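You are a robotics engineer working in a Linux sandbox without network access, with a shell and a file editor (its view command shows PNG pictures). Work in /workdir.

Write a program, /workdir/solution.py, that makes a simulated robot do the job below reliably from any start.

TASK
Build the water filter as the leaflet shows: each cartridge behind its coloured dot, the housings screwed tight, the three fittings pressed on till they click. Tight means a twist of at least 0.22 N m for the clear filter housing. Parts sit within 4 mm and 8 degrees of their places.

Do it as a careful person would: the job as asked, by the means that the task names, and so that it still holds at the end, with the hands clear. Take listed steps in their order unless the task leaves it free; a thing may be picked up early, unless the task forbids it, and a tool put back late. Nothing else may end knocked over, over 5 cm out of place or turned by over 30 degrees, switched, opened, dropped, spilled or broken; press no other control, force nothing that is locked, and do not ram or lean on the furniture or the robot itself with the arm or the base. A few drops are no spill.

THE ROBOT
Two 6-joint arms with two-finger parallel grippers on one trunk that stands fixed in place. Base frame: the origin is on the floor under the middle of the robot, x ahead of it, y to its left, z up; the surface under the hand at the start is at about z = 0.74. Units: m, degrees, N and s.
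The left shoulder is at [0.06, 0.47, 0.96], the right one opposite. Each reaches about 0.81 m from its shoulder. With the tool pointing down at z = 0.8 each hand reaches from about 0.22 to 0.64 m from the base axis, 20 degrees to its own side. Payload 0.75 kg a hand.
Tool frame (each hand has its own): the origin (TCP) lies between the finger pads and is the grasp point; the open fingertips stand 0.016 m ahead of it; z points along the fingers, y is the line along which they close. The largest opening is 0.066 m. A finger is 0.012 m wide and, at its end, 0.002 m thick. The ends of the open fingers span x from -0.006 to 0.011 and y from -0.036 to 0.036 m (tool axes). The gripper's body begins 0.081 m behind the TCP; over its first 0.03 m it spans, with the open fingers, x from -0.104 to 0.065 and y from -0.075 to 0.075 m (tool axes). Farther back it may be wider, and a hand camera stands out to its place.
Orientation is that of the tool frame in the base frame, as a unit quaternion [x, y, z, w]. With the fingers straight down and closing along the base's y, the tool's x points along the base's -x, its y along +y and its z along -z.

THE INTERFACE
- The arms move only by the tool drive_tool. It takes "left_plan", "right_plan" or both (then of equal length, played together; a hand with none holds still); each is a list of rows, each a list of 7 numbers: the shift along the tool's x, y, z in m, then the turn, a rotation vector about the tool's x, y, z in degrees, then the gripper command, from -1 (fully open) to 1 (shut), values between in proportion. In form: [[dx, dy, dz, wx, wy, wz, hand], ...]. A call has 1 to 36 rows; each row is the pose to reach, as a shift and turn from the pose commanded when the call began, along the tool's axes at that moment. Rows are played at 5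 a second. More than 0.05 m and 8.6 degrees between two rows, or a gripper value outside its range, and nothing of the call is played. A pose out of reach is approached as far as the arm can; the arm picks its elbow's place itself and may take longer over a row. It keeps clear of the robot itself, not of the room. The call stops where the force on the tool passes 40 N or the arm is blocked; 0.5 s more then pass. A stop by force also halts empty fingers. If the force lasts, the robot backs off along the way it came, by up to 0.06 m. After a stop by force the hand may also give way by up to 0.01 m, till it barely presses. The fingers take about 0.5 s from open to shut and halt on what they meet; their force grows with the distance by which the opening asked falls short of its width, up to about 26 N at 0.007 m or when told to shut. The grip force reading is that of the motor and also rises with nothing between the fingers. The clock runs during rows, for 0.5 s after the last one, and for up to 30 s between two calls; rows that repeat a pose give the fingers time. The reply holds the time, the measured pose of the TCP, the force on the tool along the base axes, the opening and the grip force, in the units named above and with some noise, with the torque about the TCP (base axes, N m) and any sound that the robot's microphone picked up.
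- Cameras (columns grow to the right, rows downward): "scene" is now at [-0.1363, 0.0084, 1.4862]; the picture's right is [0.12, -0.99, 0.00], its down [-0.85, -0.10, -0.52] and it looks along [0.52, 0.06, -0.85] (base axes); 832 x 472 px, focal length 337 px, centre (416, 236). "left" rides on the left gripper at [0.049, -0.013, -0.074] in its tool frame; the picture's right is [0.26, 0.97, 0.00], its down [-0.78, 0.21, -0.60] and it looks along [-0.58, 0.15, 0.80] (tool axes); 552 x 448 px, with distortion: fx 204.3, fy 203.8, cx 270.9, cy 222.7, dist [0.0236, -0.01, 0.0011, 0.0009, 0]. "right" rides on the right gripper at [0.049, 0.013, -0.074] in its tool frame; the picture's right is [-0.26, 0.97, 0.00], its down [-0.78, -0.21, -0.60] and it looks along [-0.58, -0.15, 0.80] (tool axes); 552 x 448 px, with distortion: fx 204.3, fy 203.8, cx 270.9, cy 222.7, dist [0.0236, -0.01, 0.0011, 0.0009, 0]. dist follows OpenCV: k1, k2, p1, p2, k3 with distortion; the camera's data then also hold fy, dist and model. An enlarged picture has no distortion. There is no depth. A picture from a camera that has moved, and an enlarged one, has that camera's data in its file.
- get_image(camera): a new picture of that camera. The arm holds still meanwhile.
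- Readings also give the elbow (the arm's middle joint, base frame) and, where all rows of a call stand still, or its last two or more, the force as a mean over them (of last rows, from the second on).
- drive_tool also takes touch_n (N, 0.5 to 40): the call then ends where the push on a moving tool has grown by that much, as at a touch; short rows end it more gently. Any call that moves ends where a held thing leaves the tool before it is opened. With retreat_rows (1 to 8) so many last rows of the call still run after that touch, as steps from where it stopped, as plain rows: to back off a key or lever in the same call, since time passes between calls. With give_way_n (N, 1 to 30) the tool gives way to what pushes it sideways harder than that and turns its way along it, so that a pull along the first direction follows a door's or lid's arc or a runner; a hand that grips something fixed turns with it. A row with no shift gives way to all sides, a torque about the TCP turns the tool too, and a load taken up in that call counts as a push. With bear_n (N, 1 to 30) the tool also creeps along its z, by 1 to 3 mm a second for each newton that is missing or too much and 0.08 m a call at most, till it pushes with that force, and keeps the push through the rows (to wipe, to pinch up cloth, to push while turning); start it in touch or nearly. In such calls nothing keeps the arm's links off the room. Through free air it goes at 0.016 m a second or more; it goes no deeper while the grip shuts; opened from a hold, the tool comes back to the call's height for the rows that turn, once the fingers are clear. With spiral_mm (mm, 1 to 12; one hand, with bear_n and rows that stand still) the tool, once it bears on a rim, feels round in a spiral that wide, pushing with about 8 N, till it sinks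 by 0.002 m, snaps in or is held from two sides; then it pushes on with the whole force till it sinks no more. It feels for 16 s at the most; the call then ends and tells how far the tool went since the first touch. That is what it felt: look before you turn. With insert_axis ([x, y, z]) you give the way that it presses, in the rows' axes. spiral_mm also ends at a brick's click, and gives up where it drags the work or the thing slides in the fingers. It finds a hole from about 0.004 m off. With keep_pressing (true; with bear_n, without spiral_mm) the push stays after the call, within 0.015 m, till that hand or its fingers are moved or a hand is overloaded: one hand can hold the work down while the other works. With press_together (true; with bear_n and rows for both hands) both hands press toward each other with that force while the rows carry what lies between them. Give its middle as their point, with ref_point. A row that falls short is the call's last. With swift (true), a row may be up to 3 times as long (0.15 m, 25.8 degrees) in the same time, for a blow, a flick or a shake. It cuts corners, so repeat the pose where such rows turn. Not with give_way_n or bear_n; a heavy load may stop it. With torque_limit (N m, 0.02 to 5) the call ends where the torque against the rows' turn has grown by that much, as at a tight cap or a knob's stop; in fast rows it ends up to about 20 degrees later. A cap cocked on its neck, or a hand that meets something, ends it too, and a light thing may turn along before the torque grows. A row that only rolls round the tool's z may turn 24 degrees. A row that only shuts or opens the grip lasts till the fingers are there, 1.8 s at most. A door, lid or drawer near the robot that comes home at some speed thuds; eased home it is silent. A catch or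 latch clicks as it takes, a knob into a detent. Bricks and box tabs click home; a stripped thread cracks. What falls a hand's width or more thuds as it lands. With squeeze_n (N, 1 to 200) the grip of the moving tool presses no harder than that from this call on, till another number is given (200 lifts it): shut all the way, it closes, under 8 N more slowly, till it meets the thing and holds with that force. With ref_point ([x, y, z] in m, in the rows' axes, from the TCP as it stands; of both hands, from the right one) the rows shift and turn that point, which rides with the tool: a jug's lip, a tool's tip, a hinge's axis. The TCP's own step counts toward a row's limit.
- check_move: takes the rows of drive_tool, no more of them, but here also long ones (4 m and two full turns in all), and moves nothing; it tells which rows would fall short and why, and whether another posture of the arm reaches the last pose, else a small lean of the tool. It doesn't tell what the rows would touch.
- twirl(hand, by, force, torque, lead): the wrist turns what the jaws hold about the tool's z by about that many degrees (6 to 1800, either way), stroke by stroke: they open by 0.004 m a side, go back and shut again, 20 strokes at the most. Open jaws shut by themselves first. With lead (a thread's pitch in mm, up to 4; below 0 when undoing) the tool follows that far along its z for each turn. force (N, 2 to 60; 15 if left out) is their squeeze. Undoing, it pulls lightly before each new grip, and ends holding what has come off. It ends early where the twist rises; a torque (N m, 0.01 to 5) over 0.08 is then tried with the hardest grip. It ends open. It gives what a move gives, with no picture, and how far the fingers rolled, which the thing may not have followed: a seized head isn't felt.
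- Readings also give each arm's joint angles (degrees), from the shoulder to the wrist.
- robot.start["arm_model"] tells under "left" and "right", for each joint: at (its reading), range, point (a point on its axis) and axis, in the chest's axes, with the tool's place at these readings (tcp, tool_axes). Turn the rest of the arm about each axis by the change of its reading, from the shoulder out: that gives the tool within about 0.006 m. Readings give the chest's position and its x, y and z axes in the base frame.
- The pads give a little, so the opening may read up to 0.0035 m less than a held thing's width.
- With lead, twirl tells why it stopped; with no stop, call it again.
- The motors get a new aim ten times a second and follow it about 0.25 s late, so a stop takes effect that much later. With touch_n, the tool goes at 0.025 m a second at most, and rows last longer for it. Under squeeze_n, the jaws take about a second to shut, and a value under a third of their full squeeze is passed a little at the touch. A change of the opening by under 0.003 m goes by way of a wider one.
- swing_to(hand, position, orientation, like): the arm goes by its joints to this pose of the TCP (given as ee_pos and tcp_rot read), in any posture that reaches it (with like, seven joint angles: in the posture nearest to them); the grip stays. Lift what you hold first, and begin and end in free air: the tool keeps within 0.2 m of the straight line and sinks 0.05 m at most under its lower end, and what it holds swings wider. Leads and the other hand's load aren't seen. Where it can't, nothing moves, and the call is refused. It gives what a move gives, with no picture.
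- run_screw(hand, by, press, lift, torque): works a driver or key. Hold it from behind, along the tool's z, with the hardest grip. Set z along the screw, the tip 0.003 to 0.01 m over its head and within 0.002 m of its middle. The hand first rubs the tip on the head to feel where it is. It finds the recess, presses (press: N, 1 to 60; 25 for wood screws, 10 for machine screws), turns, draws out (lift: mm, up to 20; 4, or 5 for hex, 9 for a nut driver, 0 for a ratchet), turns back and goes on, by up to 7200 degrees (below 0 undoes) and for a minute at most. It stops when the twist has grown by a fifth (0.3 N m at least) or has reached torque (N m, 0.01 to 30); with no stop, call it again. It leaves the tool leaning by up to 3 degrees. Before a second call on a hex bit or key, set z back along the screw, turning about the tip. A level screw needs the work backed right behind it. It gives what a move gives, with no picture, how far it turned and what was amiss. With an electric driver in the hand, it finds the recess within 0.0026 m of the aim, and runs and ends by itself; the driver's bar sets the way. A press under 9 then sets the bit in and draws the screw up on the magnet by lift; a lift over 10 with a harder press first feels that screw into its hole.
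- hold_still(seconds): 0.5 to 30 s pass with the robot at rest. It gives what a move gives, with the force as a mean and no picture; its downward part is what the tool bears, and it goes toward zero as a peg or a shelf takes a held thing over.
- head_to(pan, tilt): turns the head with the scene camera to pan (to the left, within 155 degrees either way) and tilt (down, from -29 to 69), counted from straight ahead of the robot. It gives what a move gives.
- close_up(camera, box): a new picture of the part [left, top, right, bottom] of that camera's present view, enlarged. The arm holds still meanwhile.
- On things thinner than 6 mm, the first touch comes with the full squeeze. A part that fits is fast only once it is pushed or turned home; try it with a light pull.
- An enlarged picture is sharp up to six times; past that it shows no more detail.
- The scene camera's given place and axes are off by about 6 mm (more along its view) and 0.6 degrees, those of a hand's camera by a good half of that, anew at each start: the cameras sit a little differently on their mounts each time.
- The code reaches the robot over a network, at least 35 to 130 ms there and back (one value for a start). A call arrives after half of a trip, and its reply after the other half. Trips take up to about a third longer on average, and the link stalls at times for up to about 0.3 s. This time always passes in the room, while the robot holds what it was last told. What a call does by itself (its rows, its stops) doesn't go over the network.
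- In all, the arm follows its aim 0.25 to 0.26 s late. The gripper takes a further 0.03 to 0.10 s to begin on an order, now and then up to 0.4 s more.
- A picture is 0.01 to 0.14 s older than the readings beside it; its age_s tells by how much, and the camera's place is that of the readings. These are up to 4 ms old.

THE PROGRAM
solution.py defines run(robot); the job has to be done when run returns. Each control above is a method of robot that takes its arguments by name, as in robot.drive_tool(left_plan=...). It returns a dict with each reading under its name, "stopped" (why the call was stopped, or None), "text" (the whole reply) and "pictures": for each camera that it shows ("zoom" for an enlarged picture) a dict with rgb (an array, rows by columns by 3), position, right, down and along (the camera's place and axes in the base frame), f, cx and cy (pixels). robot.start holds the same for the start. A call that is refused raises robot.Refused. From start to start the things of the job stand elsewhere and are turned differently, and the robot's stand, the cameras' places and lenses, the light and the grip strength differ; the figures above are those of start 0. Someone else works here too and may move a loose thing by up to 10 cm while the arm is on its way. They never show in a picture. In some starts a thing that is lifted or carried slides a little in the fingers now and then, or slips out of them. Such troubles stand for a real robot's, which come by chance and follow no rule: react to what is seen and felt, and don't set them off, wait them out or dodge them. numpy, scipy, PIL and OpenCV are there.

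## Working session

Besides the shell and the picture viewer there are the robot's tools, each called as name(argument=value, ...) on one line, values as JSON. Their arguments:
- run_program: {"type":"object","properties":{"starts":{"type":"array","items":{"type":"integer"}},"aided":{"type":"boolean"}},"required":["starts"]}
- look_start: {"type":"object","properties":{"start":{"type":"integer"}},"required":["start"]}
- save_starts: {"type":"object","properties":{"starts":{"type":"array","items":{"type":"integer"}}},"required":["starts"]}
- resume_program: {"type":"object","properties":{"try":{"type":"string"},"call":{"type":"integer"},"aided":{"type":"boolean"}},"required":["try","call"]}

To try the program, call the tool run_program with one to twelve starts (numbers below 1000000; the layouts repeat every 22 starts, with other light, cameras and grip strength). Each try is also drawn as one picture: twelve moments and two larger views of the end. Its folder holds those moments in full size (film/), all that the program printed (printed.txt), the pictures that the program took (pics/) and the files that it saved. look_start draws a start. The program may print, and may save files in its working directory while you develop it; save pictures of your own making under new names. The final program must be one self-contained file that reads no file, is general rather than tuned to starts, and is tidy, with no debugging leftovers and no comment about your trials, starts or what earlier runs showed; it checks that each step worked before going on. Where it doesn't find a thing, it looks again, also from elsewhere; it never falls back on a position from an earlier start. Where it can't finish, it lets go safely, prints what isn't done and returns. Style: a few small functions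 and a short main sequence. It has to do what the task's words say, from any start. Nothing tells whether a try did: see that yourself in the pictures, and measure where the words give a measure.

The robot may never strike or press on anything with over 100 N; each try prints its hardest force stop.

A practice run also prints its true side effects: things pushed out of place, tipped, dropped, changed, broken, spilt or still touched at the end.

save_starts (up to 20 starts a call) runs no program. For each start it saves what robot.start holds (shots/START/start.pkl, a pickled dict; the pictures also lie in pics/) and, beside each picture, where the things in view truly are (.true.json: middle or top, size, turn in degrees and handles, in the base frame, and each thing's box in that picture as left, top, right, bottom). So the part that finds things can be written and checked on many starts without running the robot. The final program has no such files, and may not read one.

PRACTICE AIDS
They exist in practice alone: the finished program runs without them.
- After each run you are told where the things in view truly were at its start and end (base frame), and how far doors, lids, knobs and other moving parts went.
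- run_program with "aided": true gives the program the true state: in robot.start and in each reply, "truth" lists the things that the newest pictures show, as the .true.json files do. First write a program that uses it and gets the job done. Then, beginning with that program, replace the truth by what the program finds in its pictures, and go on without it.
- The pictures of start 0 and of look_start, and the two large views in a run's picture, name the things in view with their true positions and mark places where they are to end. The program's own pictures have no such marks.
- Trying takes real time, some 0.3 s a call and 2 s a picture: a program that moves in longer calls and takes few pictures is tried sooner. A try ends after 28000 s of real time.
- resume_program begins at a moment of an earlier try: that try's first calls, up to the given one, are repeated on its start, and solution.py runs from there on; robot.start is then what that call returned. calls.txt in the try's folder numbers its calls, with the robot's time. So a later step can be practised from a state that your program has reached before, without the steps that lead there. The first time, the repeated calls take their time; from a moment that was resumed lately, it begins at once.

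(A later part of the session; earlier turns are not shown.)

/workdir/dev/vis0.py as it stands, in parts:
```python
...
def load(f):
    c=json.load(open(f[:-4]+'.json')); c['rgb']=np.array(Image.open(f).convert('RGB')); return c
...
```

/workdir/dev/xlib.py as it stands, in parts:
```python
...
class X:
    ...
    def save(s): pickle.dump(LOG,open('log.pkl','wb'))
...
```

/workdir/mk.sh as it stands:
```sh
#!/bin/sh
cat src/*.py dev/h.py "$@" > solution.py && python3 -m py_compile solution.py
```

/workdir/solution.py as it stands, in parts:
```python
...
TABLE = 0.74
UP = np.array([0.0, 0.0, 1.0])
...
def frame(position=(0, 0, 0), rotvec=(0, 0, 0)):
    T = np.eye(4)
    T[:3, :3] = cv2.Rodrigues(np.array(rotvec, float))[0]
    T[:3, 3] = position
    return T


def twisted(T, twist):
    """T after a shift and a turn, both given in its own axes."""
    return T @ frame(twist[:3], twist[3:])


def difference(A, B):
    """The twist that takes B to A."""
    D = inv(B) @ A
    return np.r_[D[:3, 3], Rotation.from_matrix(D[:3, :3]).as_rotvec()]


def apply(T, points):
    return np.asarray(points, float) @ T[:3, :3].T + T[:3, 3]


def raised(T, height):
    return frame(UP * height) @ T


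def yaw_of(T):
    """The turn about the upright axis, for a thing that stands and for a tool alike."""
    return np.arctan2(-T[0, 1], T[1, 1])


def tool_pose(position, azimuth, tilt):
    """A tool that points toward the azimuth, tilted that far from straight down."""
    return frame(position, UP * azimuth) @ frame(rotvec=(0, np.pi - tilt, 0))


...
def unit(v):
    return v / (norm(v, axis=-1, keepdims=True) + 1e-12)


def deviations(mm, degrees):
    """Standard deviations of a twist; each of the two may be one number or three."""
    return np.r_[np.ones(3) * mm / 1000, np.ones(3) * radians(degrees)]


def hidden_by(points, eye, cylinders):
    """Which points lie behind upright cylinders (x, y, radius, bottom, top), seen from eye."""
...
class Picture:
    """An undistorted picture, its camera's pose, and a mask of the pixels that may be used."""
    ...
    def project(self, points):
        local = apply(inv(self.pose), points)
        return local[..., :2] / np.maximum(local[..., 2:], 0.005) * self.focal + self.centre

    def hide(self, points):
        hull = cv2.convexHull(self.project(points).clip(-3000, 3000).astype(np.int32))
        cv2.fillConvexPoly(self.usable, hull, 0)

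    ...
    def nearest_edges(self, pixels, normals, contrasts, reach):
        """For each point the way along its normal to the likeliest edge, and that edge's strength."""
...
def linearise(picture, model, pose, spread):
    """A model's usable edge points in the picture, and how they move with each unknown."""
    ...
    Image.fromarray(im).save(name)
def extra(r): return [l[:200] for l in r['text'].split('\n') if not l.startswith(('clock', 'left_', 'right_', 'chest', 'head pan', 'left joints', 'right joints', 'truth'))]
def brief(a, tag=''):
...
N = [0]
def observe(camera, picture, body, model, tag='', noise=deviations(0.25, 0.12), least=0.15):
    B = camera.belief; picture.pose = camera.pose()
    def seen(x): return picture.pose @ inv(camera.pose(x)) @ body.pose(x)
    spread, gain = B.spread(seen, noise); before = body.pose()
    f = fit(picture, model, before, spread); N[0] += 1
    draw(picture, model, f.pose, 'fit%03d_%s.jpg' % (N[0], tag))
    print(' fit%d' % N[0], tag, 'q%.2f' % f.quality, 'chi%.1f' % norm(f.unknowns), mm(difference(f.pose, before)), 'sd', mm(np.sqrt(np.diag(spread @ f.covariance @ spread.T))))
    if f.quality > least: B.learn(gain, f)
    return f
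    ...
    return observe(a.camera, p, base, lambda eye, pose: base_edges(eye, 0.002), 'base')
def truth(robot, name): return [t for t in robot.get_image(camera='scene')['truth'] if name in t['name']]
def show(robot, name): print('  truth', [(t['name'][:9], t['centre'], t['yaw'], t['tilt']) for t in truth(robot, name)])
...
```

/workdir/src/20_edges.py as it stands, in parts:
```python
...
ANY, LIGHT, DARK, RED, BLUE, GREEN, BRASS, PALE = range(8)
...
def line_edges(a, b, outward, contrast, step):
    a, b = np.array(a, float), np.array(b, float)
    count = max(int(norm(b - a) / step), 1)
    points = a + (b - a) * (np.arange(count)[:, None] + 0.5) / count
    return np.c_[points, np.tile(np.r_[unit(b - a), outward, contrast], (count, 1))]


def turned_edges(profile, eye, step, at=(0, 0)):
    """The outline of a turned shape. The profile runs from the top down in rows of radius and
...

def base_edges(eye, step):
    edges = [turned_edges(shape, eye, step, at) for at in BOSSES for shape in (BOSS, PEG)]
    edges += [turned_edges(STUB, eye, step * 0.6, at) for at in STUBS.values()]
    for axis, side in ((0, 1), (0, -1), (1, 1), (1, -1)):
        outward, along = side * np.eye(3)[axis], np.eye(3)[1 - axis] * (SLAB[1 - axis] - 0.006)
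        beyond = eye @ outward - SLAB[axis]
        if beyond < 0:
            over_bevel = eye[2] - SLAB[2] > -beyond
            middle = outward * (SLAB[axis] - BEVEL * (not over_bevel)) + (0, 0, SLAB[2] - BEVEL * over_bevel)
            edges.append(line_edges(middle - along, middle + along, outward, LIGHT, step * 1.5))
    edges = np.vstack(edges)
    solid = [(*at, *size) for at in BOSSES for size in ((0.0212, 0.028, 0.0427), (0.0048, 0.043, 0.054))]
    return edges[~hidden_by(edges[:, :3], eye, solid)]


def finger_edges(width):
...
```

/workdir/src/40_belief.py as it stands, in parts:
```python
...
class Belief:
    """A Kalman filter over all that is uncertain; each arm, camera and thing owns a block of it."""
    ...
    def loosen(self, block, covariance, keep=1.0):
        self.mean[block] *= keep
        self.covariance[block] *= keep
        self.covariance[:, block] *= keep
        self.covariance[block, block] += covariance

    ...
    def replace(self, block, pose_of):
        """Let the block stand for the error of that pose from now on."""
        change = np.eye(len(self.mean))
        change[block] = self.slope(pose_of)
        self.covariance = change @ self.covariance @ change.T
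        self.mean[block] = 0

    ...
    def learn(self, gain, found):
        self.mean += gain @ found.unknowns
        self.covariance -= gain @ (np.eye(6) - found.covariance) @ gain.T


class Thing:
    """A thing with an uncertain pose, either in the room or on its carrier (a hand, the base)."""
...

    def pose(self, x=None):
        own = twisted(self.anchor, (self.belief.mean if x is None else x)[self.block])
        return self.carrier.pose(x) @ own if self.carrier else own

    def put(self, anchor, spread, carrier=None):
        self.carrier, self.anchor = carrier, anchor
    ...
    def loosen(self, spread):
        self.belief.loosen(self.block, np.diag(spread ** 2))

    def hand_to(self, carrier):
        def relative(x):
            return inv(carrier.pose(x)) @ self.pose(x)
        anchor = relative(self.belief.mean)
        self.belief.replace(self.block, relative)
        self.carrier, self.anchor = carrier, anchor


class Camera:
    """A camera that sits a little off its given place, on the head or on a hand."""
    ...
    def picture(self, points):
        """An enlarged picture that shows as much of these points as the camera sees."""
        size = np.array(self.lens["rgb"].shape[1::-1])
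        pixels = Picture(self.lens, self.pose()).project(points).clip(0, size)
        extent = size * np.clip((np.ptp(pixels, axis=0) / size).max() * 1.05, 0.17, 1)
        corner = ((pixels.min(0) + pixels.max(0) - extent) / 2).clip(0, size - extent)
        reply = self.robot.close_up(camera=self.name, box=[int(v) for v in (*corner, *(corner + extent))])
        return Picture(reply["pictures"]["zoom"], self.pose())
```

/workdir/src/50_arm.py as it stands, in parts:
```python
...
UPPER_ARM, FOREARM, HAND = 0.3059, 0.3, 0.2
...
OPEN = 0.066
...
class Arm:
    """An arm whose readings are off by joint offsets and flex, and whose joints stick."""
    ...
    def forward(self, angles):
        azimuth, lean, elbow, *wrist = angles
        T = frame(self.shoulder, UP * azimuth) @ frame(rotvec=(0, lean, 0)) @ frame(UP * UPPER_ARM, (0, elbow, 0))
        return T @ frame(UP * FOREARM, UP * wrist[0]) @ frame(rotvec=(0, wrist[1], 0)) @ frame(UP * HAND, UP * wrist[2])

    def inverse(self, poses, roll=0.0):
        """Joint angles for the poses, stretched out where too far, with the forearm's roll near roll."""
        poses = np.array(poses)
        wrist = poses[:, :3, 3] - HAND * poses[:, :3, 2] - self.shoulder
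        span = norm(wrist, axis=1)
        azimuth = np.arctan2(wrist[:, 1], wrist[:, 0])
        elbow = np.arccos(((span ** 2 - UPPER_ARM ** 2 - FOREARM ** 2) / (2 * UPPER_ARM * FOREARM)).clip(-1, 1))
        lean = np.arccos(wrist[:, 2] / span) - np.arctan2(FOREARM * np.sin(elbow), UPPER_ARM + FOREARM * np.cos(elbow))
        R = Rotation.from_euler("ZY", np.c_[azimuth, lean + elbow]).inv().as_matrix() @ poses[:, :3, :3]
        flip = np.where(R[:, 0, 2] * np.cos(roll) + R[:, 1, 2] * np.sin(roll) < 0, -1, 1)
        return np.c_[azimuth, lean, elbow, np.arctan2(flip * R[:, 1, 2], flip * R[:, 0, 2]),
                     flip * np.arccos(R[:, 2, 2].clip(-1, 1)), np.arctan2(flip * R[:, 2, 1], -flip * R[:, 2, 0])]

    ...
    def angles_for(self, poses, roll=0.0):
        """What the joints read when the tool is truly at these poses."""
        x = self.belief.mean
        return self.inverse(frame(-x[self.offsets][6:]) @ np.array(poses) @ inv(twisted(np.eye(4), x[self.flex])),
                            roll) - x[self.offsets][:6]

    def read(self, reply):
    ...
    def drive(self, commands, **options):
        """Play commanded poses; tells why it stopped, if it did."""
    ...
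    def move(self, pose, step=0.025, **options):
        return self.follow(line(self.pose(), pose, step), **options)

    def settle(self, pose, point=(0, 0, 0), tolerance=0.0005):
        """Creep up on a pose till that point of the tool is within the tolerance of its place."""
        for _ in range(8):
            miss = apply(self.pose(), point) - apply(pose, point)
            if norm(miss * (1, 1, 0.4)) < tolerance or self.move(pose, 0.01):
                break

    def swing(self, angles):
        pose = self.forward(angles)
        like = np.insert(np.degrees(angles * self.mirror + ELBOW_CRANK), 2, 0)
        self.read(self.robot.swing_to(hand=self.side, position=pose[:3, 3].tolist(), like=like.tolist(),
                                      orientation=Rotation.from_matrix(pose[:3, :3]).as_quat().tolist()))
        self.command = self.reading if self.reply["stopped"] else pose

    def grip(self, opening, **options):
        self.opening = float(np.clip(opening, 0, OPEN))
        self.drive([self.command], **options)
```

View /tmp/m.png

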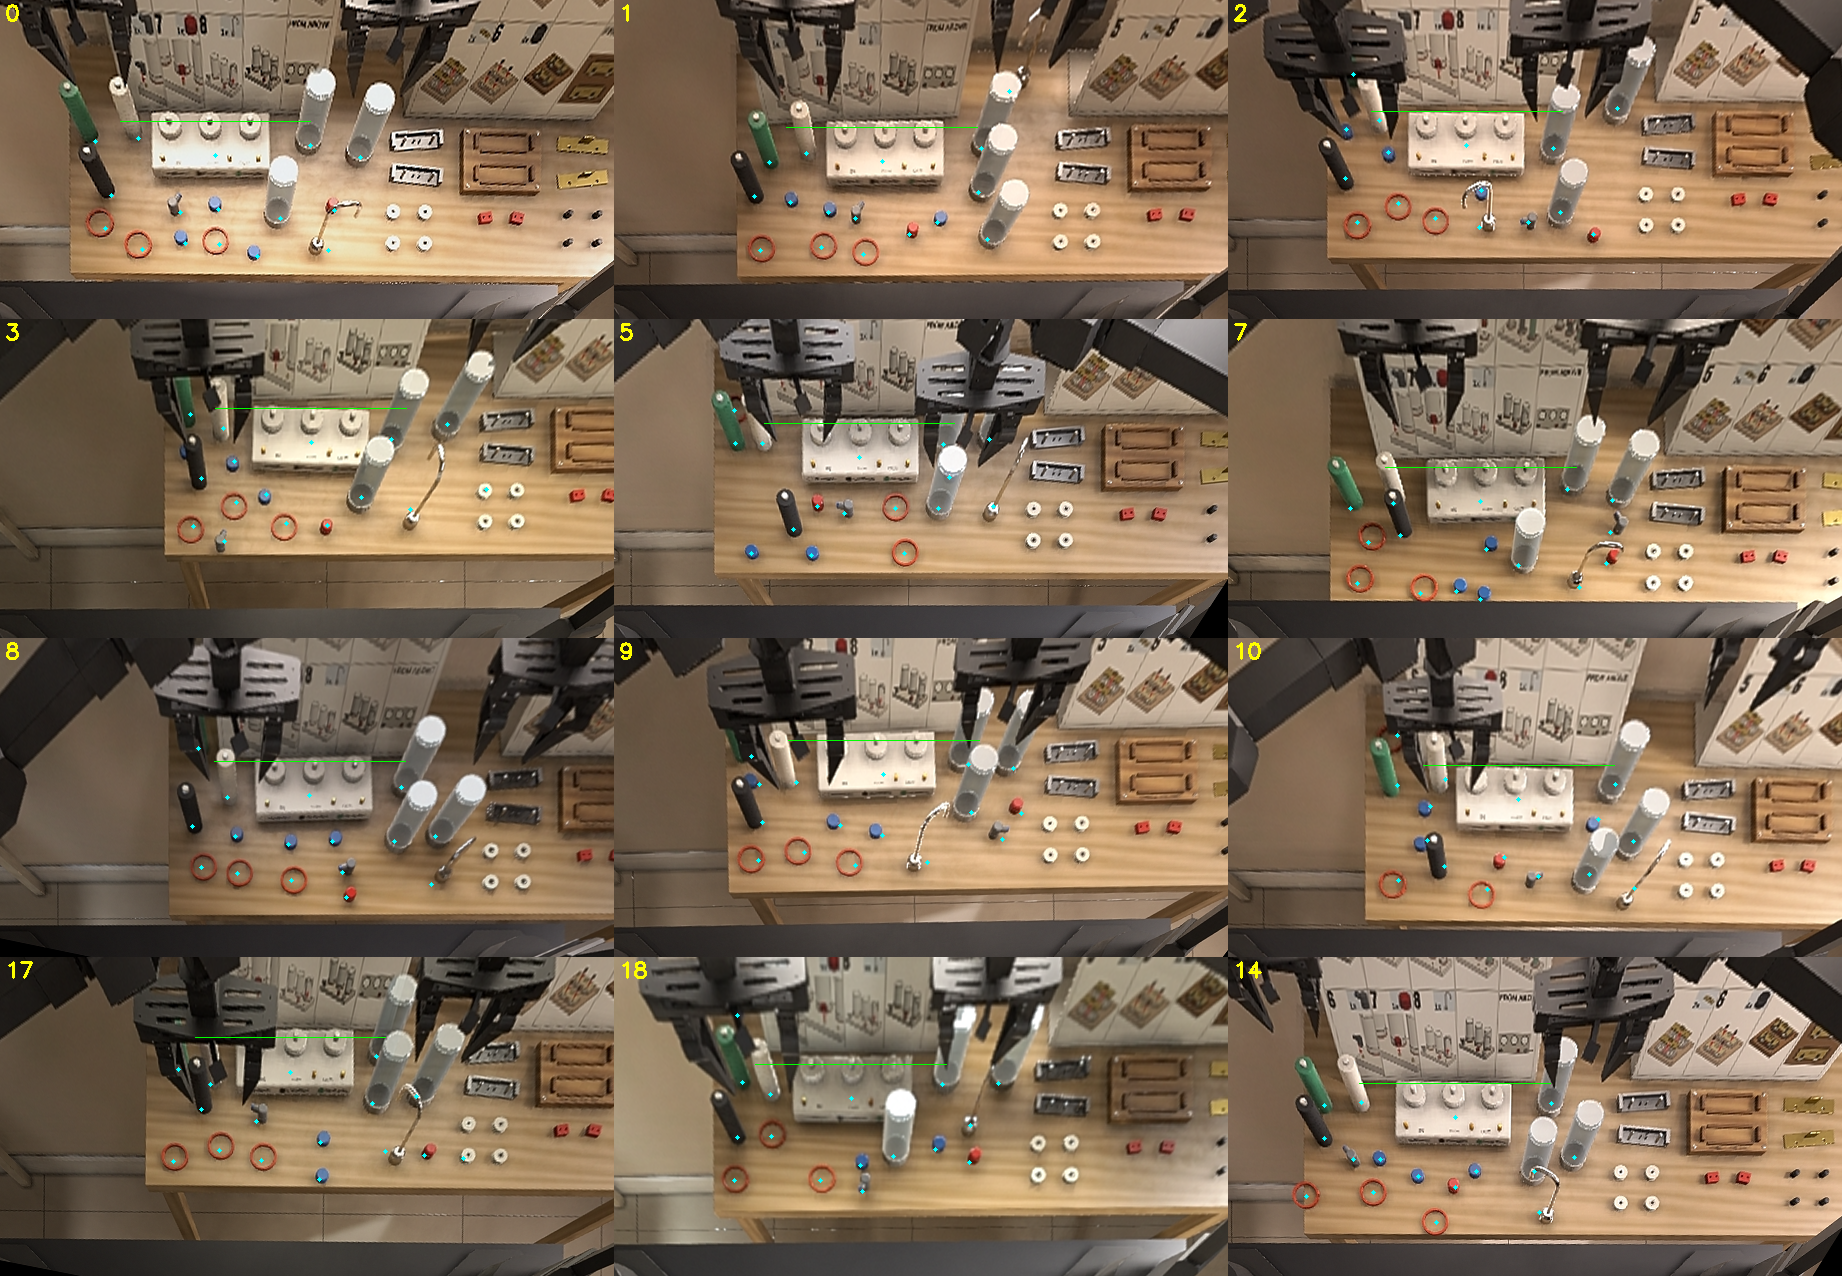

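```bash
cd /workdir
python3 - <<'EOF'
s=open('/workdir/src/20_edges.py').read()
s=s.replace('''def base_edges(eye, step):''','''def tube_edges(path, radius, contrast, eye, step):
    edges = []
    for a, b in zip(path, path[1:]):
        side = unit(np.cross(b - a, eye - a))
        edges += [line_edges(a + u * radius, b + u * radius, u, contrast, step) for u in (side, -side)]
    return np.vstack(edges)


def base_edges(eye, step):''')
open('/workdir/src/20_edges.py','w').write(s)
EOF
cat > src/25_shapes.py <<'EOF'
class Shape:
    """A kind of part: turned profiles and bent tubes about its upright axis, and where it is gripped (mm)."""

    def __init__(self, name, profiles, grip_height, grip_width, tubes=()):
        self.name, self.profiles = name, profiles
        self.grip_height, self.grip_width = grip_height / 1000, grip_width / 1000
        self.tubes = [(np.insert(path, 1, 0, axis=1) / 1000, radius / 1000, contrast) for path, radius, contrast in tubes]
        rims = np.array([row[:2] for profile in profiles for row in profile]) / 1000
        self.radius = rims[:, 0].max()
        self.solids = np.array([(0, 0, self.radius, 0, rims[:, 1].max())] + [
            (x, 0, radius, z - radius, z + radius) for path, radius, _ in self.tubes for a, b in zip(path, path[1:])
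            for x, _, z in np.linspace(a, b, int(norm(b - a) / 0.009) + 2)[1:]])
        self.height = self.solids[:, 4].max()
        self.hull = np.array([(x + r * np.cos(a), r * np.sin(a), z) for x, _, r, *ends in self.solids for z in ends
                              for a in np.arange(0, 2 * np.pi, np.pi / 6 if r > 0.008 else np.pi / 2)])

    def edges(self, eye, step):
        edges = np.vstack([turned_edges(profile, eye, step) for profile in self.profiles]
                          + [tube_edges(*tube, eye, step) for tube in self.tubes])
        core = [(0, 0, r / 1000 - 0.001, z_low / 1000, z / 1000 - 0.001) for profile in self.profiles
                for (r, z, *_), (_, z_low, *_) in zip(profile, profile[1:]) if z - z_low > 8]
        return edges[~hidden_by(edges[:, :3], eye, core)]


def cartridge(colour, contrast):
    return Shape(colour + " cartridge", [[(4.2, 101, LIGHT, None), (5.2, 100, LIGHT, None), (5.2, 96, None, None)],
                                         [(16.3, 95, contrast, None), (17.3, 94, contrast, None), (17.3, 0, contrast, None)]], 80, 34.6)


RING = Shape("ring", [[(29, 6, RED, None), (29, 0, RED, None)], [(-24, 6, RED, None), (-24, 0, RED, None)]], 3, 58)
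CARTRIDGES = [cartridge("white", ANY), cartridge("black", DARK), cartridge("green", GREEN)]
CAP = Shape("end piece", [[(12, 12, BLUE, None), (14, 10, BLUE, None), (14, 0, BLUE, None)]], 7, 28)
HOUSING = Shape("housing", [[(25, 125, PALE, None), (27.7, 122, PALE, None), (27.7, 18, None, None)],
                            [(28.5, 18, ANY, ANY), (28.5, 0, ANY, None)]], 108, 55.5)
ELBOW = Shape("elbow", [[(8.5, 30, ANY, None), (10.3, 28, ANY, None), (10.3, 0, ANY, None)]], 16, 20.6,
              [([(11, 22), (22, 22)], 5, ANY), ([(22, 22), (25.7, 22)], 4.2, BLUE)])
KNOB = Shape("knob", [[(10, 20, RED, None), (12.5, 17.5, RED, None), (12.5, 0, RED, None)]], 12, 25)
SPOUT = Shape("spout", [[(9, 28, ANY, ANY), (15, 20, ANY, None), (15, 0, ANY, None)]], 40, 9,
              [([(0, 30), (0, 112), (8, 129), (20, 135.5), (36, 135.5), (48, 129), (55.5, 115), (55.5, 103)], 4.5, ANY)])

# The filter base, in its own frame: x to the back, y to the left, z up from the table.
SLAB, BEVEL = (0.060, 0.125, 0.028), 0.0034
BOSSES = [(0.022, 0.083), (0.022, 0.0), (0.022, -0.083)]
STUBS = {"elbow": (-0.042, 0.1), "knob": (-0.042, -0.04), "spout": (-0.042, -0.1)}
BOSS = [(21.9, 43, LIGHT, LIGHT), (23, 41.5, None, None), (23, 39, DARK, None), (23, 28, ANY, None)]
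PEG = [(4.6, 55, LIGHT, LIGHT), (5.8, 53.6, None, None), (5.8, 52, DARK, None), (5.8, 43, DARK, None)]
STUB = [(3.2, 40, BRASS, None), (4.4, 38.6, BRASS, None), (4.4, 28, BRASS, None)]
BASE = Shape("base", [BOSS], 0, 0)
BASE.edges, BASE.hull = base_edges, np.array([(x, y, z) for x in (-1, 1) for y in (-1, 1) for z in (0, 2)]) * SLAB
BASE.solids = np.array([(*at, *size) for at in BOSSES for size in ((0.023, 0, 0.043), (0.006, 0, 0.055))]
                       + [(*at, 0.005, 0, 0.04) for at in STUBS.values()])

# The hand, in the tool's frame; a finger's y counts from its inner face.
FINGER = np.array([[8.15, 0, 16], [-1.6, 0, 16], [-20.35, 5.4, -35], [8.15, 2.16, 16], [14.5, 15.3, -15]]) / 1000
FINGER_HULL = np.array([[9, -1, 17], [-2.5, -1, 17], [9, 3.5, 17], [-2.5, 3.5, 17], [-30, 6, -60], [27, 6, -60],
                        [16, 17, -15], [26, 40, -50], [-26, 40, -50]]) / 1000
PINCH = np.array([0.0035, 0, 0.0115])
HAND_BOXES = np.array([[-35, 35, -75, 75, -111, -81], [35, 65, -33, 33, -100, -70], [-104, -35, -25, 25, -125, -81],
                       [-40, 40, -40, 40, -220, -111]]) / 1000

EOF
cat > src/60_plan.py <<'EOF'
# ---------------------------------------------------------------- planning

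CRUISE = TABLE + 0.2
TILTS, AZIMUTHS = radians(np.arange(0, 61, 5)), radians(np.arange(0, 360, 10))
Grasp = namedtuple("Grasp", "arm tilt azimuth turn")


def hand_points(opening):
    """Points on the hand's surface, but for the very fingertips."""
    finger = np.array([(x, y, z) for z in np.arange(-0.07, 0.01, 0.013) for y in (0.003, min(0.04, 0.01 - 0.55 * z))
                       for x in (0.011 - 0.22 * z, 0.002, -0.007 + 0.37 * z)]) + (0, opening / 2, 0)
    boxes = [np.array(np.meshgrid(*[np.linspace(a, b, int((b - a) / 0.024) + 2) for a, b in box.reshape(3, 2)])).reshape(3, -1).T
             for box in HAND_BOXES]
    return np.vstack([finger, finger * (1, -1, 1), *boxes])


def gap_to_cylinders(points, cylinders):
    gap = np.full(points.shape[:-1], 1.0)
    for x, y, radius, bottom, top in cylinders:
        sideways = np.hypot(points[..., 0] - x, points[..., 1] - y) - radius
        gap = np.minimum(gap, np.maximum(sideways, np.maximum(points[..., 2] - top, bottom - points[..., 2])))
    return gap


def gap_to_fixtures(points, bench, base):
    """The gap to the table, the slab, the two leaflets and the other kit."""
    x, y, z = np.moveaxis(apply(inv(bench), points), -1, 0)
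    leaflets = np.max([0.08 + 0.3 * z - x, z - 0.3, np.minimum(abs(y) - 0.2, y + 0.41)], axis=0)
    slab = (abs(apply(inv(base), points)) - SLAB).max(-1)
    return np.min([leaflets, np.maximum(y + 0.37, z - 0.03), slab + 0.008, z + 0.008], axis=0)


def crowding(gap):
    return np.where(gap < 0.004, np.inf, (np.maximum(0.025 - gap, 0) / 0.01) ** 2)


def grasp_poses(foot, shape, azimuths=AZIMUTHS, tilts=TILTS):
    """The tool's poses, by tilt and azimuth, that pinch a part whose foot is there."""
    poses = []
    for tilt in tilts:
        tip = (FINGER[0] - PINCH) @ (np.sin(tilt), 0, np.cos(tilt))
        point = foot + UP * max(shape.grip_height, tip - 0.001)
        poses.append([tool_pose(point, azimuth, tilt) @ frame(-PINCH) for azimuth in azimuths])
    return np.array(poses)


def carried(poses, points):
    return np.einsum("...ij,nj->...ni", poses[..., :3, :3], points) + poses[..., None, :3, 3]


def opening_for(shape):
    return min(OPEN, shape.grip_width + 0.022)


def strain(arm, poses, lift, cruise):
    """The cost of working between these poses and lift above them; endless where the arm cannot."""
    low = arm.angles_for(poses)
    high = arm.angles_for(raised(poses, lift), low[:, 3])
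    cost = np.zeros(len(poses))
    for angles in (low, high):
        margin = np.minimum(angles - arm.limits[0], arm.limits[1] - angles).min(1)
        bend = angles[:, 4] * np.sign(low[:, 4])
        cost += np.where((margin < 0) | (bend < radians(8)), np.inf, np.exp(-margin / 0.12) + np.exp(1 - bend / 0.25))
    wrist = raised(poses, cruise)[:, :3] @ (0, 0, -HAND, 1)
    cost += np.where(norm(wrist - arm.shoulder, axis=1) > 0.63, np.inf, 0)
    return cost + 0.7 * (low[:, 3] ** 2 + (low[:, 5] / 1.5) ** 2) * (1 - 0.7 * (low[:, 4] > 0.9))


def own_costs(shape):
    """The cost of each tilt and azimuth against the part's own nozzle or neck."""
    points = carried(grasp_poses(np.zeros(3), shape), hand_points(shape.grip_width))
    jutting = [s for s in shape.solids[1:] if s[0] > 0.001]
    return crowding(gap_to_cylinders(points, jutting) + 0.004) + TILTS[:, None] / 0.3

EOF
cat > src/70_bench.py <<'EOF'
# ---------------------------------------------------------------- the bench

class Setback(Exception):
    """A step did not work; it may after a new look."""


class Bench:
    """The robot and all that it knows of the things before it."""

    def __init__(self, robot):
        self.robot, self.belief = robot, Belief()
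        self.arms = [Arm(robot, self.belief, side) for side in ("left", "right")]
        self.head = Camera(robot, self.belief, "scene", deviations(np.array([5, 5, 9]), 0.6))
        self.base = Thing(self.belief, BASE)
        self.parts = [Thing(self.belief, shape) for shape in [RING, CAP, HOUSING] * 3 + CARTRIDGES + [ELBOW, KNOB, SPOUT]]
        self.origin = None

    def held(self, arm):
        return [part for part in self.parts if part.carrier is arm]

    def cylinders(self, without=()):
        return np.vstack([thing.cylinders() for thing in [self.base] + self.parts
                          if thing.anchor is not None and thing not in without] + [np.zeros((0, 5))])

    def gap(self, points, without=()):
        return np.minimum(gap_to_cylinders(points, self.cylinders(without)), gap_to_fixtures(points, self.origin, self.base.pose()))

    def look(self, camera, thing, picture=None, least=0.2):
        """Fit the thing in a picture and learn from it; tells whether it was there."""
        picture = picture or camera.picture(apply(thing.pose(), thing.shape.hull))
        picture.pose = camera.pose()
        picture.usable[4:-4, 4:-4] = 1
        if camera.arm:
            for side in (1, -1):
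                picture.hide(apply(camera.arm.pose(), (FINGER_HULL + (0, camera.arm.width / 2, 0)) * (1, side, 1)))
        others = [part for part in self.parts if part.shape is RING] + [thing]
        blockers = self.cylinders(others) + (0, 0, 0.001, 0.001, 0)

        def model(eye, pose):
            edges = thing.shape.edges(eye, np.clip(5 * norm(eye) / picture.focal, 0.0007, 0.003))
            return edges[~hidden_by(apply(pose, edges[:, :3]), picture.pose[:3, 3], blockers)]

        return self.observe(camera, picture, thing, model, least)

    def observe(self, camera, picture, body, model, least):
        spread, gain = self.belief.spread(lambda x: picture.pose @ inv(camera.pose(x)) @ body.pose(x), deviations(0.25, 0.12))
        found = fit(picture, model, body.pose(), spread)
        if found.quality > least:
            self.belief.learn(gain, found)
        return found.quality > least

    def station_costs(self, part, foot, lift):
        """The cost, by arm, tilt and azimuth, of gripping the part with its foot there."""
        poses = grasp_poses(foot, part.shape).reshape(-1, 4, 4)
        costs = np.array([strain(arm, poses, lift, CRUISE - foot[2]) for arm in self.arms])
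        able = np.isfinite(costs).any(0)
        costs[:, able] += crowding(self.gap(carried(poses[able], hand_points(opening_for(part.shape))), [part]).min(1))
        return costs.reshape(2, len(TILTS), -1)

    def travel(self, arm, pose):
        """Go up, across by the joints at a safe height, and down to the pose."""
        held = self.held(arm)
        points = np.vstack([hand_points(arm.width), FINGER] + [apply(part.local(), part.shape.hull) for part in held])
        ends = [raised(T, max(CRUISE - apply(T, points)[:, 2].min(), 0)) for T in (arm.pose(), pose)]
        arm.move(ends[0])
        roll = arm.angles_for([pose])[0, 3]
        for back in np.arange(0, 0.2, 0.04):
            stops = [arm.angles_for([frame((-k, 0, 0.7 * k)) @ T], roll)[0].clip(*arm.limits)
                     for T, k, roll in ((ends[0], back, arm.angles[3]), (ends[1], back, roll), (ends[1], 0, roll))]
            path = np.array([arm.forward(angles) for angles in np.linspace(stops[0], stops[1], 12)])
            if self.gap(carried(path, points), held).min() > 0.02:
                break
        for angles in stops if back else stops[2:]:
            arm.swing(angles)
        arm.move(pose)

    def park(self, arm):
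        pose = tool_pose(arm.shoulder + (0.2, 0, 0.1), 0, 0)
        if norm(difference(arm.pose(), pose)) > 0.15:
            self.travel(arm, pose)

    def pick(self, part, grasp):
        arm, shape = grasp.arm, part.shape

        def above(height):
            return raised(grasp_poses(part.pose()[:3, 3], shape, [grasp.azimuth], [grasp.tilt])[0, 0], height)

        top = shape.height - shape.grip_height
        arm.opening = opening_for(shape)
        self.travel(arm, above(top + 0.045))
        for height in (min(top + 0.012, 0.03), 0.005):
            part.loosen(deviations(np.array([2, 2, 0]), 0))
            if not self.look(arm.camera, part):
                raise Setback(f"the {shape.name} is not where it was")
            arm.move(above(height), 0.015)
            arm.settle(above(height), PINCH, 0.001)
        arm.move(above(0), 0.003, free=False)
        arm.grip(0)
        part.loosen(deviations(np.array([1.5, 1.5, 0.3]), np.array([0.7, 0.7, 3 * bool(shape.tubes)])))
        if abs(arm.width + 0.001 - shape.grip_width) > 0.003 or not self.look(arm.camera, part):
            raise Setback(f"the {shape.name} is not in the fingers")
        part.hand_to(arm)
        arm.move(raised(arm.pose(), 0.03), 0.008)

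EOF
python3 - <<'EOF'
s=open('/workdir/src/40_belief.py').read()
s=s.replace('''    def pose(self, x=None):
        own = twisted(self.anchor, (self.belief.mean if x is None else x)[self.block])
        return self.carrier.pose(x) @ own if self.carrier else own

    def put(''','''    def local(self, x=None):
        return twisted(self.anchor, (self.belief.mean if x is None else x)[self.block])

    def pose(self, x=None):
        return self.carrier.pose(x) @ self.local(x) if self.carrier else self.local(x)

    def cylinders(self):
        pose, solids = self.pose(), self.shape.solids
        middles = apply(pose, np.c_[solids[:, :2], solids[:, 3:].mean(1)])
        return np.c_[middles[:, :2], solids[:, 2], solids[:, 3:] + pose[2, 3]]

    def put(''')
s=s.replace('''        pixels = Picture(self.lens, self.pose()).project(points).clip(0, size)
''','''        points = np.vstack([points + shift for shift in np.r_[np.eye(3), -np.eye(3)] * 0.012])
        pixels = Picture(self.lens, self.pose()).project(points).clip(0, size)
''').replace(".max() * 1.05,",".max(),")
open('/workdir/src/40_belief.py','w').write(s)
s=open('/workdir/src/50_arm.py').read()
s=s.replace("(2 * UPPER_ARM * FOREARM)).clip(-1, 1))","(2 * UPPER_ARM * FOREARM)).clip(-1, 0.98))")
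open('/workdir/src/50_arm.py','w').write(s)
EOF
cat > dev/h.py <<'EOF'

# ---- experiment helpers
import pickle, time
from PIL import Image
np.set_printoptions(precision=2, suppress=True, linewidth=170)
def mm(v): return np.round(np.array(v) * ([1000] * 3 + [57.3] * 3)[:len(v)], 1)
def draw(pic, model, pose, name):
    px, n, c, _ = linearise(pic, model, pose, np.eye(6)[:, :1]); im = pic.rgb.copy(); im[pic.usable == 0] *= 0.8; im[pic.usable == 0, 2] += 30
    im = im.clip(0, 255).astype(np.uint8)
    if len(px):
        o, s = pic.nearest_edges(px, n, c, 2)
        for p, oo, ss in zip(px, o, s): cv2.circle(im, tuple(np.round(p).astype(int).tolist()), 1, (0, 220, 0) if abs(oo) < 1 and ss > .3 else (255, 0, 255), -1)
    Image.fromarray(im).save(name, quality=88)
def extra(r): return [l[:250] for l in r['text'].split('\n') if not l.startswith(('clock', 'left_', 'right_', 'chest', 'head pan', 'left joints', 'right joints', 'truth'))]
FILE = []; FITS = []; MOVES = []; N = [0, 0]; LAST = {}
def log(*a):
    if not FILE: FILE.append(open('log.txt', 'w'))
    print('#%d' % N[1], *a, file=FILE[0], flush=True)
def brief(a, tag=''):
    r = a.reply; log(tag, 't%.0f' % r['clock'], mm(a.pose()[:3, 3]), 'F', r[a.side + '_force'], 'M', r[a.side + '_moment'], 'w', a.width, extra(r))
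class Spy:
    def __init__(s, robot): s.robot = robot; s.start = robot.start; s.Refused = robot.Refused
    def __getattr__(s, name):
        def call(**kw):
            N[1] += 1; r = getattr(s.robot, name)(**kw); LAST['r'] = r
            e = [l for l in extra(r) if not l.startswith('stops so far')]
            if e and name not in ('close_up', 'get_image'): log('   ', name, e)
            return r
        return call
_fit = fit
def fit(picture, model, pose, spread):
    f = _fit(picture, model, pose, spread); LAST['f'] = f, spread; return f
_observe = Bench.observe
def observe(self, camera, picture, body, model, least):
    before = body.pose(); ok = _observe(self, camera, picture, body, model, least); f, spread = LAST['f']; N[0] += 1
    name = body.shape.name if hasattr(body, 'shape') else 'fingers'
    draw(picture, model, f.pose, 'fit%03d_%s.jpg' % (N[0], name.replace(' ', '_')))
    FITS.append(dict(n=N[0], call=N[1], name=name, cam=picture.pose, f=picture.focal, c=picture.centre, usable=np.packbits(picture.usable), prior=before, pose=f.pose, spread=spread, q=f.quality, camera=camera.name, hand=camera.arm.pose() if camera.arm else None))
    log('  fit%d' % N[0], camera.name, name, 'OK' if ok else 'BAD', 'q%.2f' % f.quality, 'chi%.1f' % norm(f.unknowns), mm(difference(f.pose, before)), 'sd', mm(np.sqrt(np.diag(spread @ f.covariance @ spread.T))))
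    return ok
Bench.observe = observe
_follow = Arm.follow
def follow(self, poses, free=True, **o):
    a0 = self.angles; r = _follow(self, poses, free, **o)
    MOVES.append(dict(call=N[1], side=self.side, a0=a0, a1=self.angles, cmd=self.inverse([self.command], self.angles[3])[0], want=self.angles_for(poses[-1:], self.angles[3])[0], n=len(poses), free=free and not r, miss=self.pose()[:3, 3] - poses[-1][:3, 3], F=self.force))
    return r
Arm.follow = follow
def dump(): pickle.dump((FITS, MOVES), open('log.pkl', 'wb'))
def truth(robot, name): return [t for t in robot.get_image(camera='scene').get('truth', []) if name in t['name']]
def show(robot, *names):
    T = truth(robot, ''); log('  truth', [(t['name'][:9], t['centre'], t['yaw'], t['tilt']) for t in T if any(n in t['name'] for n in names)])
def bearing(a, p): return np.arctan2(*(np.array(p)[:2] - a.shoulder[:2])[::-1])
def from_truth(b, T, first=False):
    T = list(T)
    if first:
        t = [t for t in T if 'base' in t['name']][0]
        b.base.put(frame((*t['centre'][:2], TABLE), UP * radians(t['yaw'] + 90)), deviations(np.array([.5, .5, .01]), np.array([.01, .01, .5]))); b.origin = b.base.pose()
    T = [t for t in T if t['foot_top_z'][0] < 0.745]
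    for p in b.parts:
        if p.carrier: continue
        c = [t for t in T if p.shape.name in t['name']]
        if not c: continue
        t = c[0] if p.anchor is None else min(c, key=lambda t: norm(p.pose()[:3, 3] - t['centre'])); T.remove(t)
        yaw = radians(t['yaw'] + (180 if p.shape is ELBOW else 0)); off = {'elbow': .0077, 'spout': .0225}.get(p.shape.name, 0)
        p.put(frame((t['centre'][0] - off * np.cos(yaw), t['centre'][1] - off * np.sin(yaw), TABLE), UP * yaw), deviations(np.array([1.5, 1.5, .01]), np.array([.01, .01, 3 * bool(p.shape.tubes)])))
def calibrate(b, a):
    g = np.sign(a.shoulder[1]); B = b.base.pose()[:3, 3]
    p = B + (-0.1, 0.08 * g, 0.23); b.travel(a, tool_pose(p, bearing(a, p), radians(15)))
    for w in (0.025, 0.066):
        a.grip(w); a.drive([a.command]); e = finger_edges(a.width)
        b.observe(a.camera, a.camera.picture(apply(a.pose(), e[:, :3])), a, lambda eye, pose: e, 0.2)
    b.look(a.camera, b.base)
    p = B + (-0.06, 0.04 * g, 0.2); a.move(tool_pose(p, bearing(a, p) + 0.5 * g, radians(30))); b.look(a.camera, b.base)
    log('offsets', np.degrees(b.belief.mean[a.offsets][:6]), 'mount', mm(b.belief.mean[a.camera.block])); b.park(a)
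def setup(robot):
    b = Bench(robot); from_truth(b, robot.start['truth'], True); robot.head_to(pan=0, tilt=45)
    for a in b.arms: b.park(a)
    for a in b.arms: calibrate(b, a)
    return b
def plan(b, part, seat, lift):
    A = b.station_costs(part, part.pose()[:3, 3], 0.05); Bc = b.station_costs(part, seat[:3, 3], lift); own = own_costs(part.shape)
    if part.shape.tubes:
        k0, k1 = [int(round(yaw_of(T) / AZIMUTHS[1])) for T in (part.pose(), seat)]
        tot = np.roll(A, -k0, 2) + np.roll(Bc, -k1, 2) + own; i, t, k = np.unravel_index(tot.argmin(), tot.shape)
        return tot.min(), Grasp(b.arms[i], TILTS[t], yaw_of(part.pose()) + AZIMUTHS[k], yaw_of(seat) - yaw_of(part.pose()))
    tot = A.min(2) + Bc.min(2) + own[:, 0]; i, t = np.unravel_index(tot.argmin(), tot.shape)
    return tot.min(), Grasp(b.arms[i], TILTS[t], AZIMUTHS[A[i, t].argmin()], AZIMUTHS[Bc[i, t].argmin()] - AZIMUTHS[A[i, t].argmin()])
EOF
cat > dev/e6.py <<'EOF'
def put_on(b, shape, host, at, entry, lift=0.04, push=0.003, cap=None):
    from_truth(b, truth(b.robot, ''))
    local = frame(at)
    opts = [(*plan(b, p, host.pose() @ local, lift), p) for p in b.parts if p.shape is shape and not p.carrier]
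    cost, g, part = min(opts, key=lambda o: o[0]); a = g.arm
    log('PLAN', shape.name, cost, a.side, np.degrees(g[1:]), part.pose()[:3, 3])
    yaw = yaw_of(part.pose()) + g.turn - yaw_of(host.pose()); local = frame(at, UP * yaw)
    b.pick(part, g); brief(a, 'picked'); log('in hand', mm(apply(part.local(), (0, 0, shape.grip_height))))
    above = lambda h: raised(host.pose() @ local, h) @ inv(part.local())
    b.travel(a, above(max(lift - 0.015, entry + 0.015)))
    part.loosen(deviations(1, 1.5) * [1, 1, 1, 1, 1, 0]); b.look(a.camera, part); b.look(a.camera, host)
    a.settle(above(max(lift - 0.015, entry + 0.015)), part.local()[:3, 3], 0.001)
    a.move(above(entry + 0.006), 0.008); b.look(a.camera, host); b.look(a.camera, part)
    a.move(above(entry + 0.003), 0.005); a.settle(above(entry + 0.003), part.local()[:3, 3]); log('miss', mm(difference(part.pose(), host.pose() @ local))); show(b.robot, shape.name)
    for h in np.arange(entry, -push - 0.0001, -0.003):
        a.move(above(h), 0.003, free=False); log('down', round(h, 4), mm(difference(part.pose(), host.pose() @ local)), a.force)
        if part.pose()[2, 3] - (host.pose() @ local)[2, 3] - h > 0.006: break
    show(b.robot, shape.name)
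    if cap: cap(a, part)
    a.grip(opening_for(shape)); part.put(local, deviations(0.5, 0.5) * [1, 1, 1, 1, 1, 0], host)
    a.move(raised(a.pose(), 0.04), 0.01); b.look(a.camera, part); b.park(a); show(b.robot, shape.name, 'base')
    return part
def screw(a, part):
    a.drive([a.reading])
    for k in range(8):
        a.read(a.robot.twirl(hand=a.side, by=180, force=20, lead=2.0, torque=0.3)); a.command = a.reading; a.opening = OPEN; brief(a, 'twirl'); show(a.robot, 'housing', 'base')
def run(robot):
    try:
        b = setup(Spy(robot)); at = BOSSES[2]
        put_on(b, RING, b.base, (*at, 0.028), 0.015)
        c = put_on(b, CARTRIDGES[2], b.base, (*at, 0.043), 0.012)
        put_on(b, CAP, c, (0, 0, 0.095), 0.006)
        put_on(b, HOUSING, b.base, (*at, 0.034), 0.009, 0.135, cap=screw)
    finally: dump()
EOF
./mk.sh dev/e6.py
cat > dev/t1.py <<'EOF'
import pickle,types,json
exec(open('/workdir/solution.py').read())
for st in range(20):
    s=pickle.load(open(f'/workdir/shots/{st}/start.pkl','rb')); r=types.SimpleNamespace(start=s); b=Bench(r)
    from_truth(b,json.load(open(f'/workdir/shots/{st}/pics/000_scene.true.json'))['things'],True); out=[]; t0=time.time()
    steps=[(RING,(*a,.028),.04,0) for a in BOSSES]+[(c,(*a,.043),.04,0) for c,a in zip(CARTRIDGES,BOSSES)]+[(CAP,(*a,.138),.03,0) for a in BOSSES]+[(HOUSING,(*a,.034),.125,0) for a in BOSSES]+[(ELBOW,(*STUBS['elbow'],.028),.04,90),(KNOB,(*STUBS['knob'],.028),.04,0),(SPOUT,(*STUBS['spout'],.028),.04,-90)]
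    for sh,at,lift,yaw in steps:
        L=frame(at,UP*radians(yaw)); cost,g,p=min([(*plan(b,p,b.base.pose()@L,lift),p) for p in b.parts if p.shape is sh and not p.carrier],key=lambda o:o[0])
        out.append('%s%d/%d'%(g.arm.side[0],round(np.degrees(g.tilt)),cost) if np.isfinite(cost) else ('P' if not np.isfinite(b.station_costs(p,p.pose()[:3,3],.05).min()) else 'G' if not np.isfinite(b.station_costs(p,(b.base.pose()@L)[:3,3],lift).min()) else '-')); p.put(L,np.zeros(6),b.base)
    print('%2d'%st,' '.join('%-6s'%o for o in out),'%.0fs'%(time.time()-t0),flush=True)
EOF
python3 dev/t1.py
```

```text
Traceback (most recent call last):
  File "/workdir/dev/t1.py", line 8, in <module>
    L=frame(at,UP*radians(yaw)); cost,g,p=min([(*plan(b,p,b.base.pose()@L,lift),p) for p in b.parts if p.shape is sh and not p.carrier],key=lambda o:o[0])
                                                 ~~~~^^^^^^^^^^^^^^^^^^^^^^^^^^
  File "<string>", line 816, in plan
  File "<string>", line 630, in own_costs
ValueError: operands could not be broadcast together with shapes (13,36,414) (13,1) 
```

```bash
cd /workdir; sed -i 's/return crowding(gap_to_cylinders(points, jutting) + 0.004)/return crowding(gap_to_cylinders(points, jutting).min(-1) + 0.004)/' src/60_plan.py; ./mk.sh dev/e6.py; python3 dev/t1.py
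```

```text
 0 l0/3   l10/4  l25/7  l10/1  l15/1  l30/3  l5/3   l15/4  l30/5  l20/1  r50/7  r35/3  l55/8  r35/4  r50/4  23s
 1 r30/6  r15/4  -      l20/1  l35/5  -      l20/4  r20/4  r0/4   r40/4  r30/2  r15/1  l50/10 r35/4  -      26s
 2 l10/3  l25/5  l40/9  l25/1  l30/3  l60/7  l15/4  l30/5  r20/7  l45/4  r45/5  r30/2  r45/11 r30/5  r15/6  18sTraceback (most recent call last):
  File "/workdir/dev/t1.py", line 8, in <module>
    L=frame(at,UP*radians(yaw)); cost,g,p=min([(*plan(b,p,b.base.pose()@L,lift),p) for p in b.parts if p.shape is sh and not p.carrier],key=lambda o:o[0])
                                                 ~~~~^^^^^^^^^^^^^^^^^^^^^^^^^^
  File "<string>", line 816, in plan
  File "<string>", line 399, in pose
  File "<string>", line 396, in local
  File "<string>", line 29, in twisted
ValueError: matmul: Input operand 0 does not have enough dimensions (has 0, gufunc core with signature (n?,k),(k,m?)->(n?,m?) requires 1)
```

```bash
cd /workdir; python3 - <<'EOF'
s=open('dev/e6.py').read()
s=s[:s.index('def screw')]+'''def screw(b, part):
    a = b.arms[1]; p = part.pose()[:3, 3]
    T = grasp_poses(p, HOUSING, [bearing(a, p)], [0])[0, 0]; a.opening = OPEN
    b.travel(a, raised(T, 0.04)); a.settle(raised(T, 0.04)); a.move(T, 0.008); a.settle(T); log('MARK')
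    for k in range(8):
        a.read(a.robot.twirl(hand=a.side, by=180, force=20, lead=2.0, torque=0.3)); a.command = a.reading; a.opening = OPEN; brief(a, 'twirl'); show(a.robot, 'housing', 'base')
    b.park(a)
def run(robot):
    try:
        b = setup(Spy(robot)); at = BOSSES[2]
        put_on(b, RING, b.base, (*at, 0.028), 0.015)
        c = put_on(b, CARTRIDGES[2], b.base, (*at, 0.043), 0.012)
        put_on(b, CAP, c, (0, 0, 0.095), 0.006)
        screw(b, put_on(b, HOUSING, b.base, (*at, 0.034), 0.009, 0.135))
    finally: dump()
'''
open('dev/e6.py','w').write(s)
EOF
./mk.sh dev/e6.py
```

```text
(no output)
```

run_program(starts=[7], aided=true)

```text
start 7: the program crashed; ended at 73 s after 63 calls; force stops 0; side effects: none; picture: runs/010_start7/film.png
truly, at the start (base frame, m): water filter base middle [0.448, -0.006, 0.767], turned -89.0 degrees; orange sealing ring middle [0.359, 0.241, 0.743], turned -2.0 degrees; white cartridge middle [0.443, 0.187, 0.79], turned -123.0 degrees; blue end piece middle [0.234, -0.005, 0.746], turned -7.0 degrees; orange sealing ring middle [0.267, 0.266, 0.743], turned 5.0 degrees; black cartridge middle [0.374, 0.171, 0.79], turned 74.0 degrees; blue end piece middle [0.251, 0.047, 0.746], turned 82.0 degrees; orange sealing ring middle [0.247, 0.126, 0.743], turned 80.0 degrees; green cartridge middle [0.434, 0.28, 0.79], turned 124.0 degrees; blue end piece middle [0.342, -0.019, 0.746], turned 84.0 degrees; clear filter housing middle [0.476, -0.197, 0.802], turned 89.0 degrees; clear filter housing middle [0.45, -0.297, 0.802], turned 78.0 degrees; clear filter housing middle [0.308, -0.089, 0.802], turned 106.0 degrees; grey inlet elbow middle [0.381, -0.292, 0.755], turned -151.0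 degrees; red flow knob middle [0.313, -0.283, 0.75], turned -115.0 degrees; swan neck spout middle [0.26, -0.223, 0.81], turned -95.0 degrees
truly, at the end (base frame, m): water filter base middle [0.448, -0.006, 0.767], turned -89.0 degrees; orange sealing ring middle [0.359, 0.241, 0.743], turned -2.0 degrees; white cartridge middle [0.443, 0.187, 0.79], turned -123.0 degrees; blue end piece middle [0.234, -0.005, 0.746], turned -7.0 degrees; orange sealing ring middle [0.267, 0.266, 0.743], turned 5.0 degrees; black cartridge middle [0.374, 0.171, 0.79], turned 74.0 degrees; blue end piece middle [0.251, 0.047, 0.746], turned 82.0 degrees; orange sealing ring middle [0.247, 0.126, 0.743], turned 80.0 degrees; green cartridge middle [0.434, 0.28, 0.79], turned 124.0 degrees; blue end piece middle [0.342, -0.019, 0.746], turned 84.0 degrees; clear filter housing middle [0.476, -0.197, 0.802], turned 89.0 degrees; clear filter housing middle [0.45, -0.297, 0.802], turned 78.0 degrees; clear filter housing middle [0.308, -0.089, 0.802], turned 106.0 degrees; grey inlet elbow middle [0.381, -0.292, 0.755], turned -151.0 degrees; red flow knob middle [0.313, -0.283, 0.75], turned -115.0 degrees; swan neck spout middle [0.26, -0.223, 0.81], turned -95.0 degrees
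Traceback (most recent call last):
  File "solution.py", line 855, in run
    put_on(b, RING, b.base, (*at, 0.028), 0.015)
    ~~~~~~^^^^^^^^^^^^^^^^^^^^^^^^^^^^^^^^^^^^^^
  File "solution.py", line 830, in put_on
    b.pick(part, g); brief(a, 'picked'); log('in hand', mm(apply(part.local(), (0, 0, shape.grip_height))))
    ~~~~~~^^^^^^^^^
  File "solution.py", line 732, in pick
    raise Setback(f"the {shape.name} is not in the fingers")
<run_path>.Setback: the ring is not in the fingers
```

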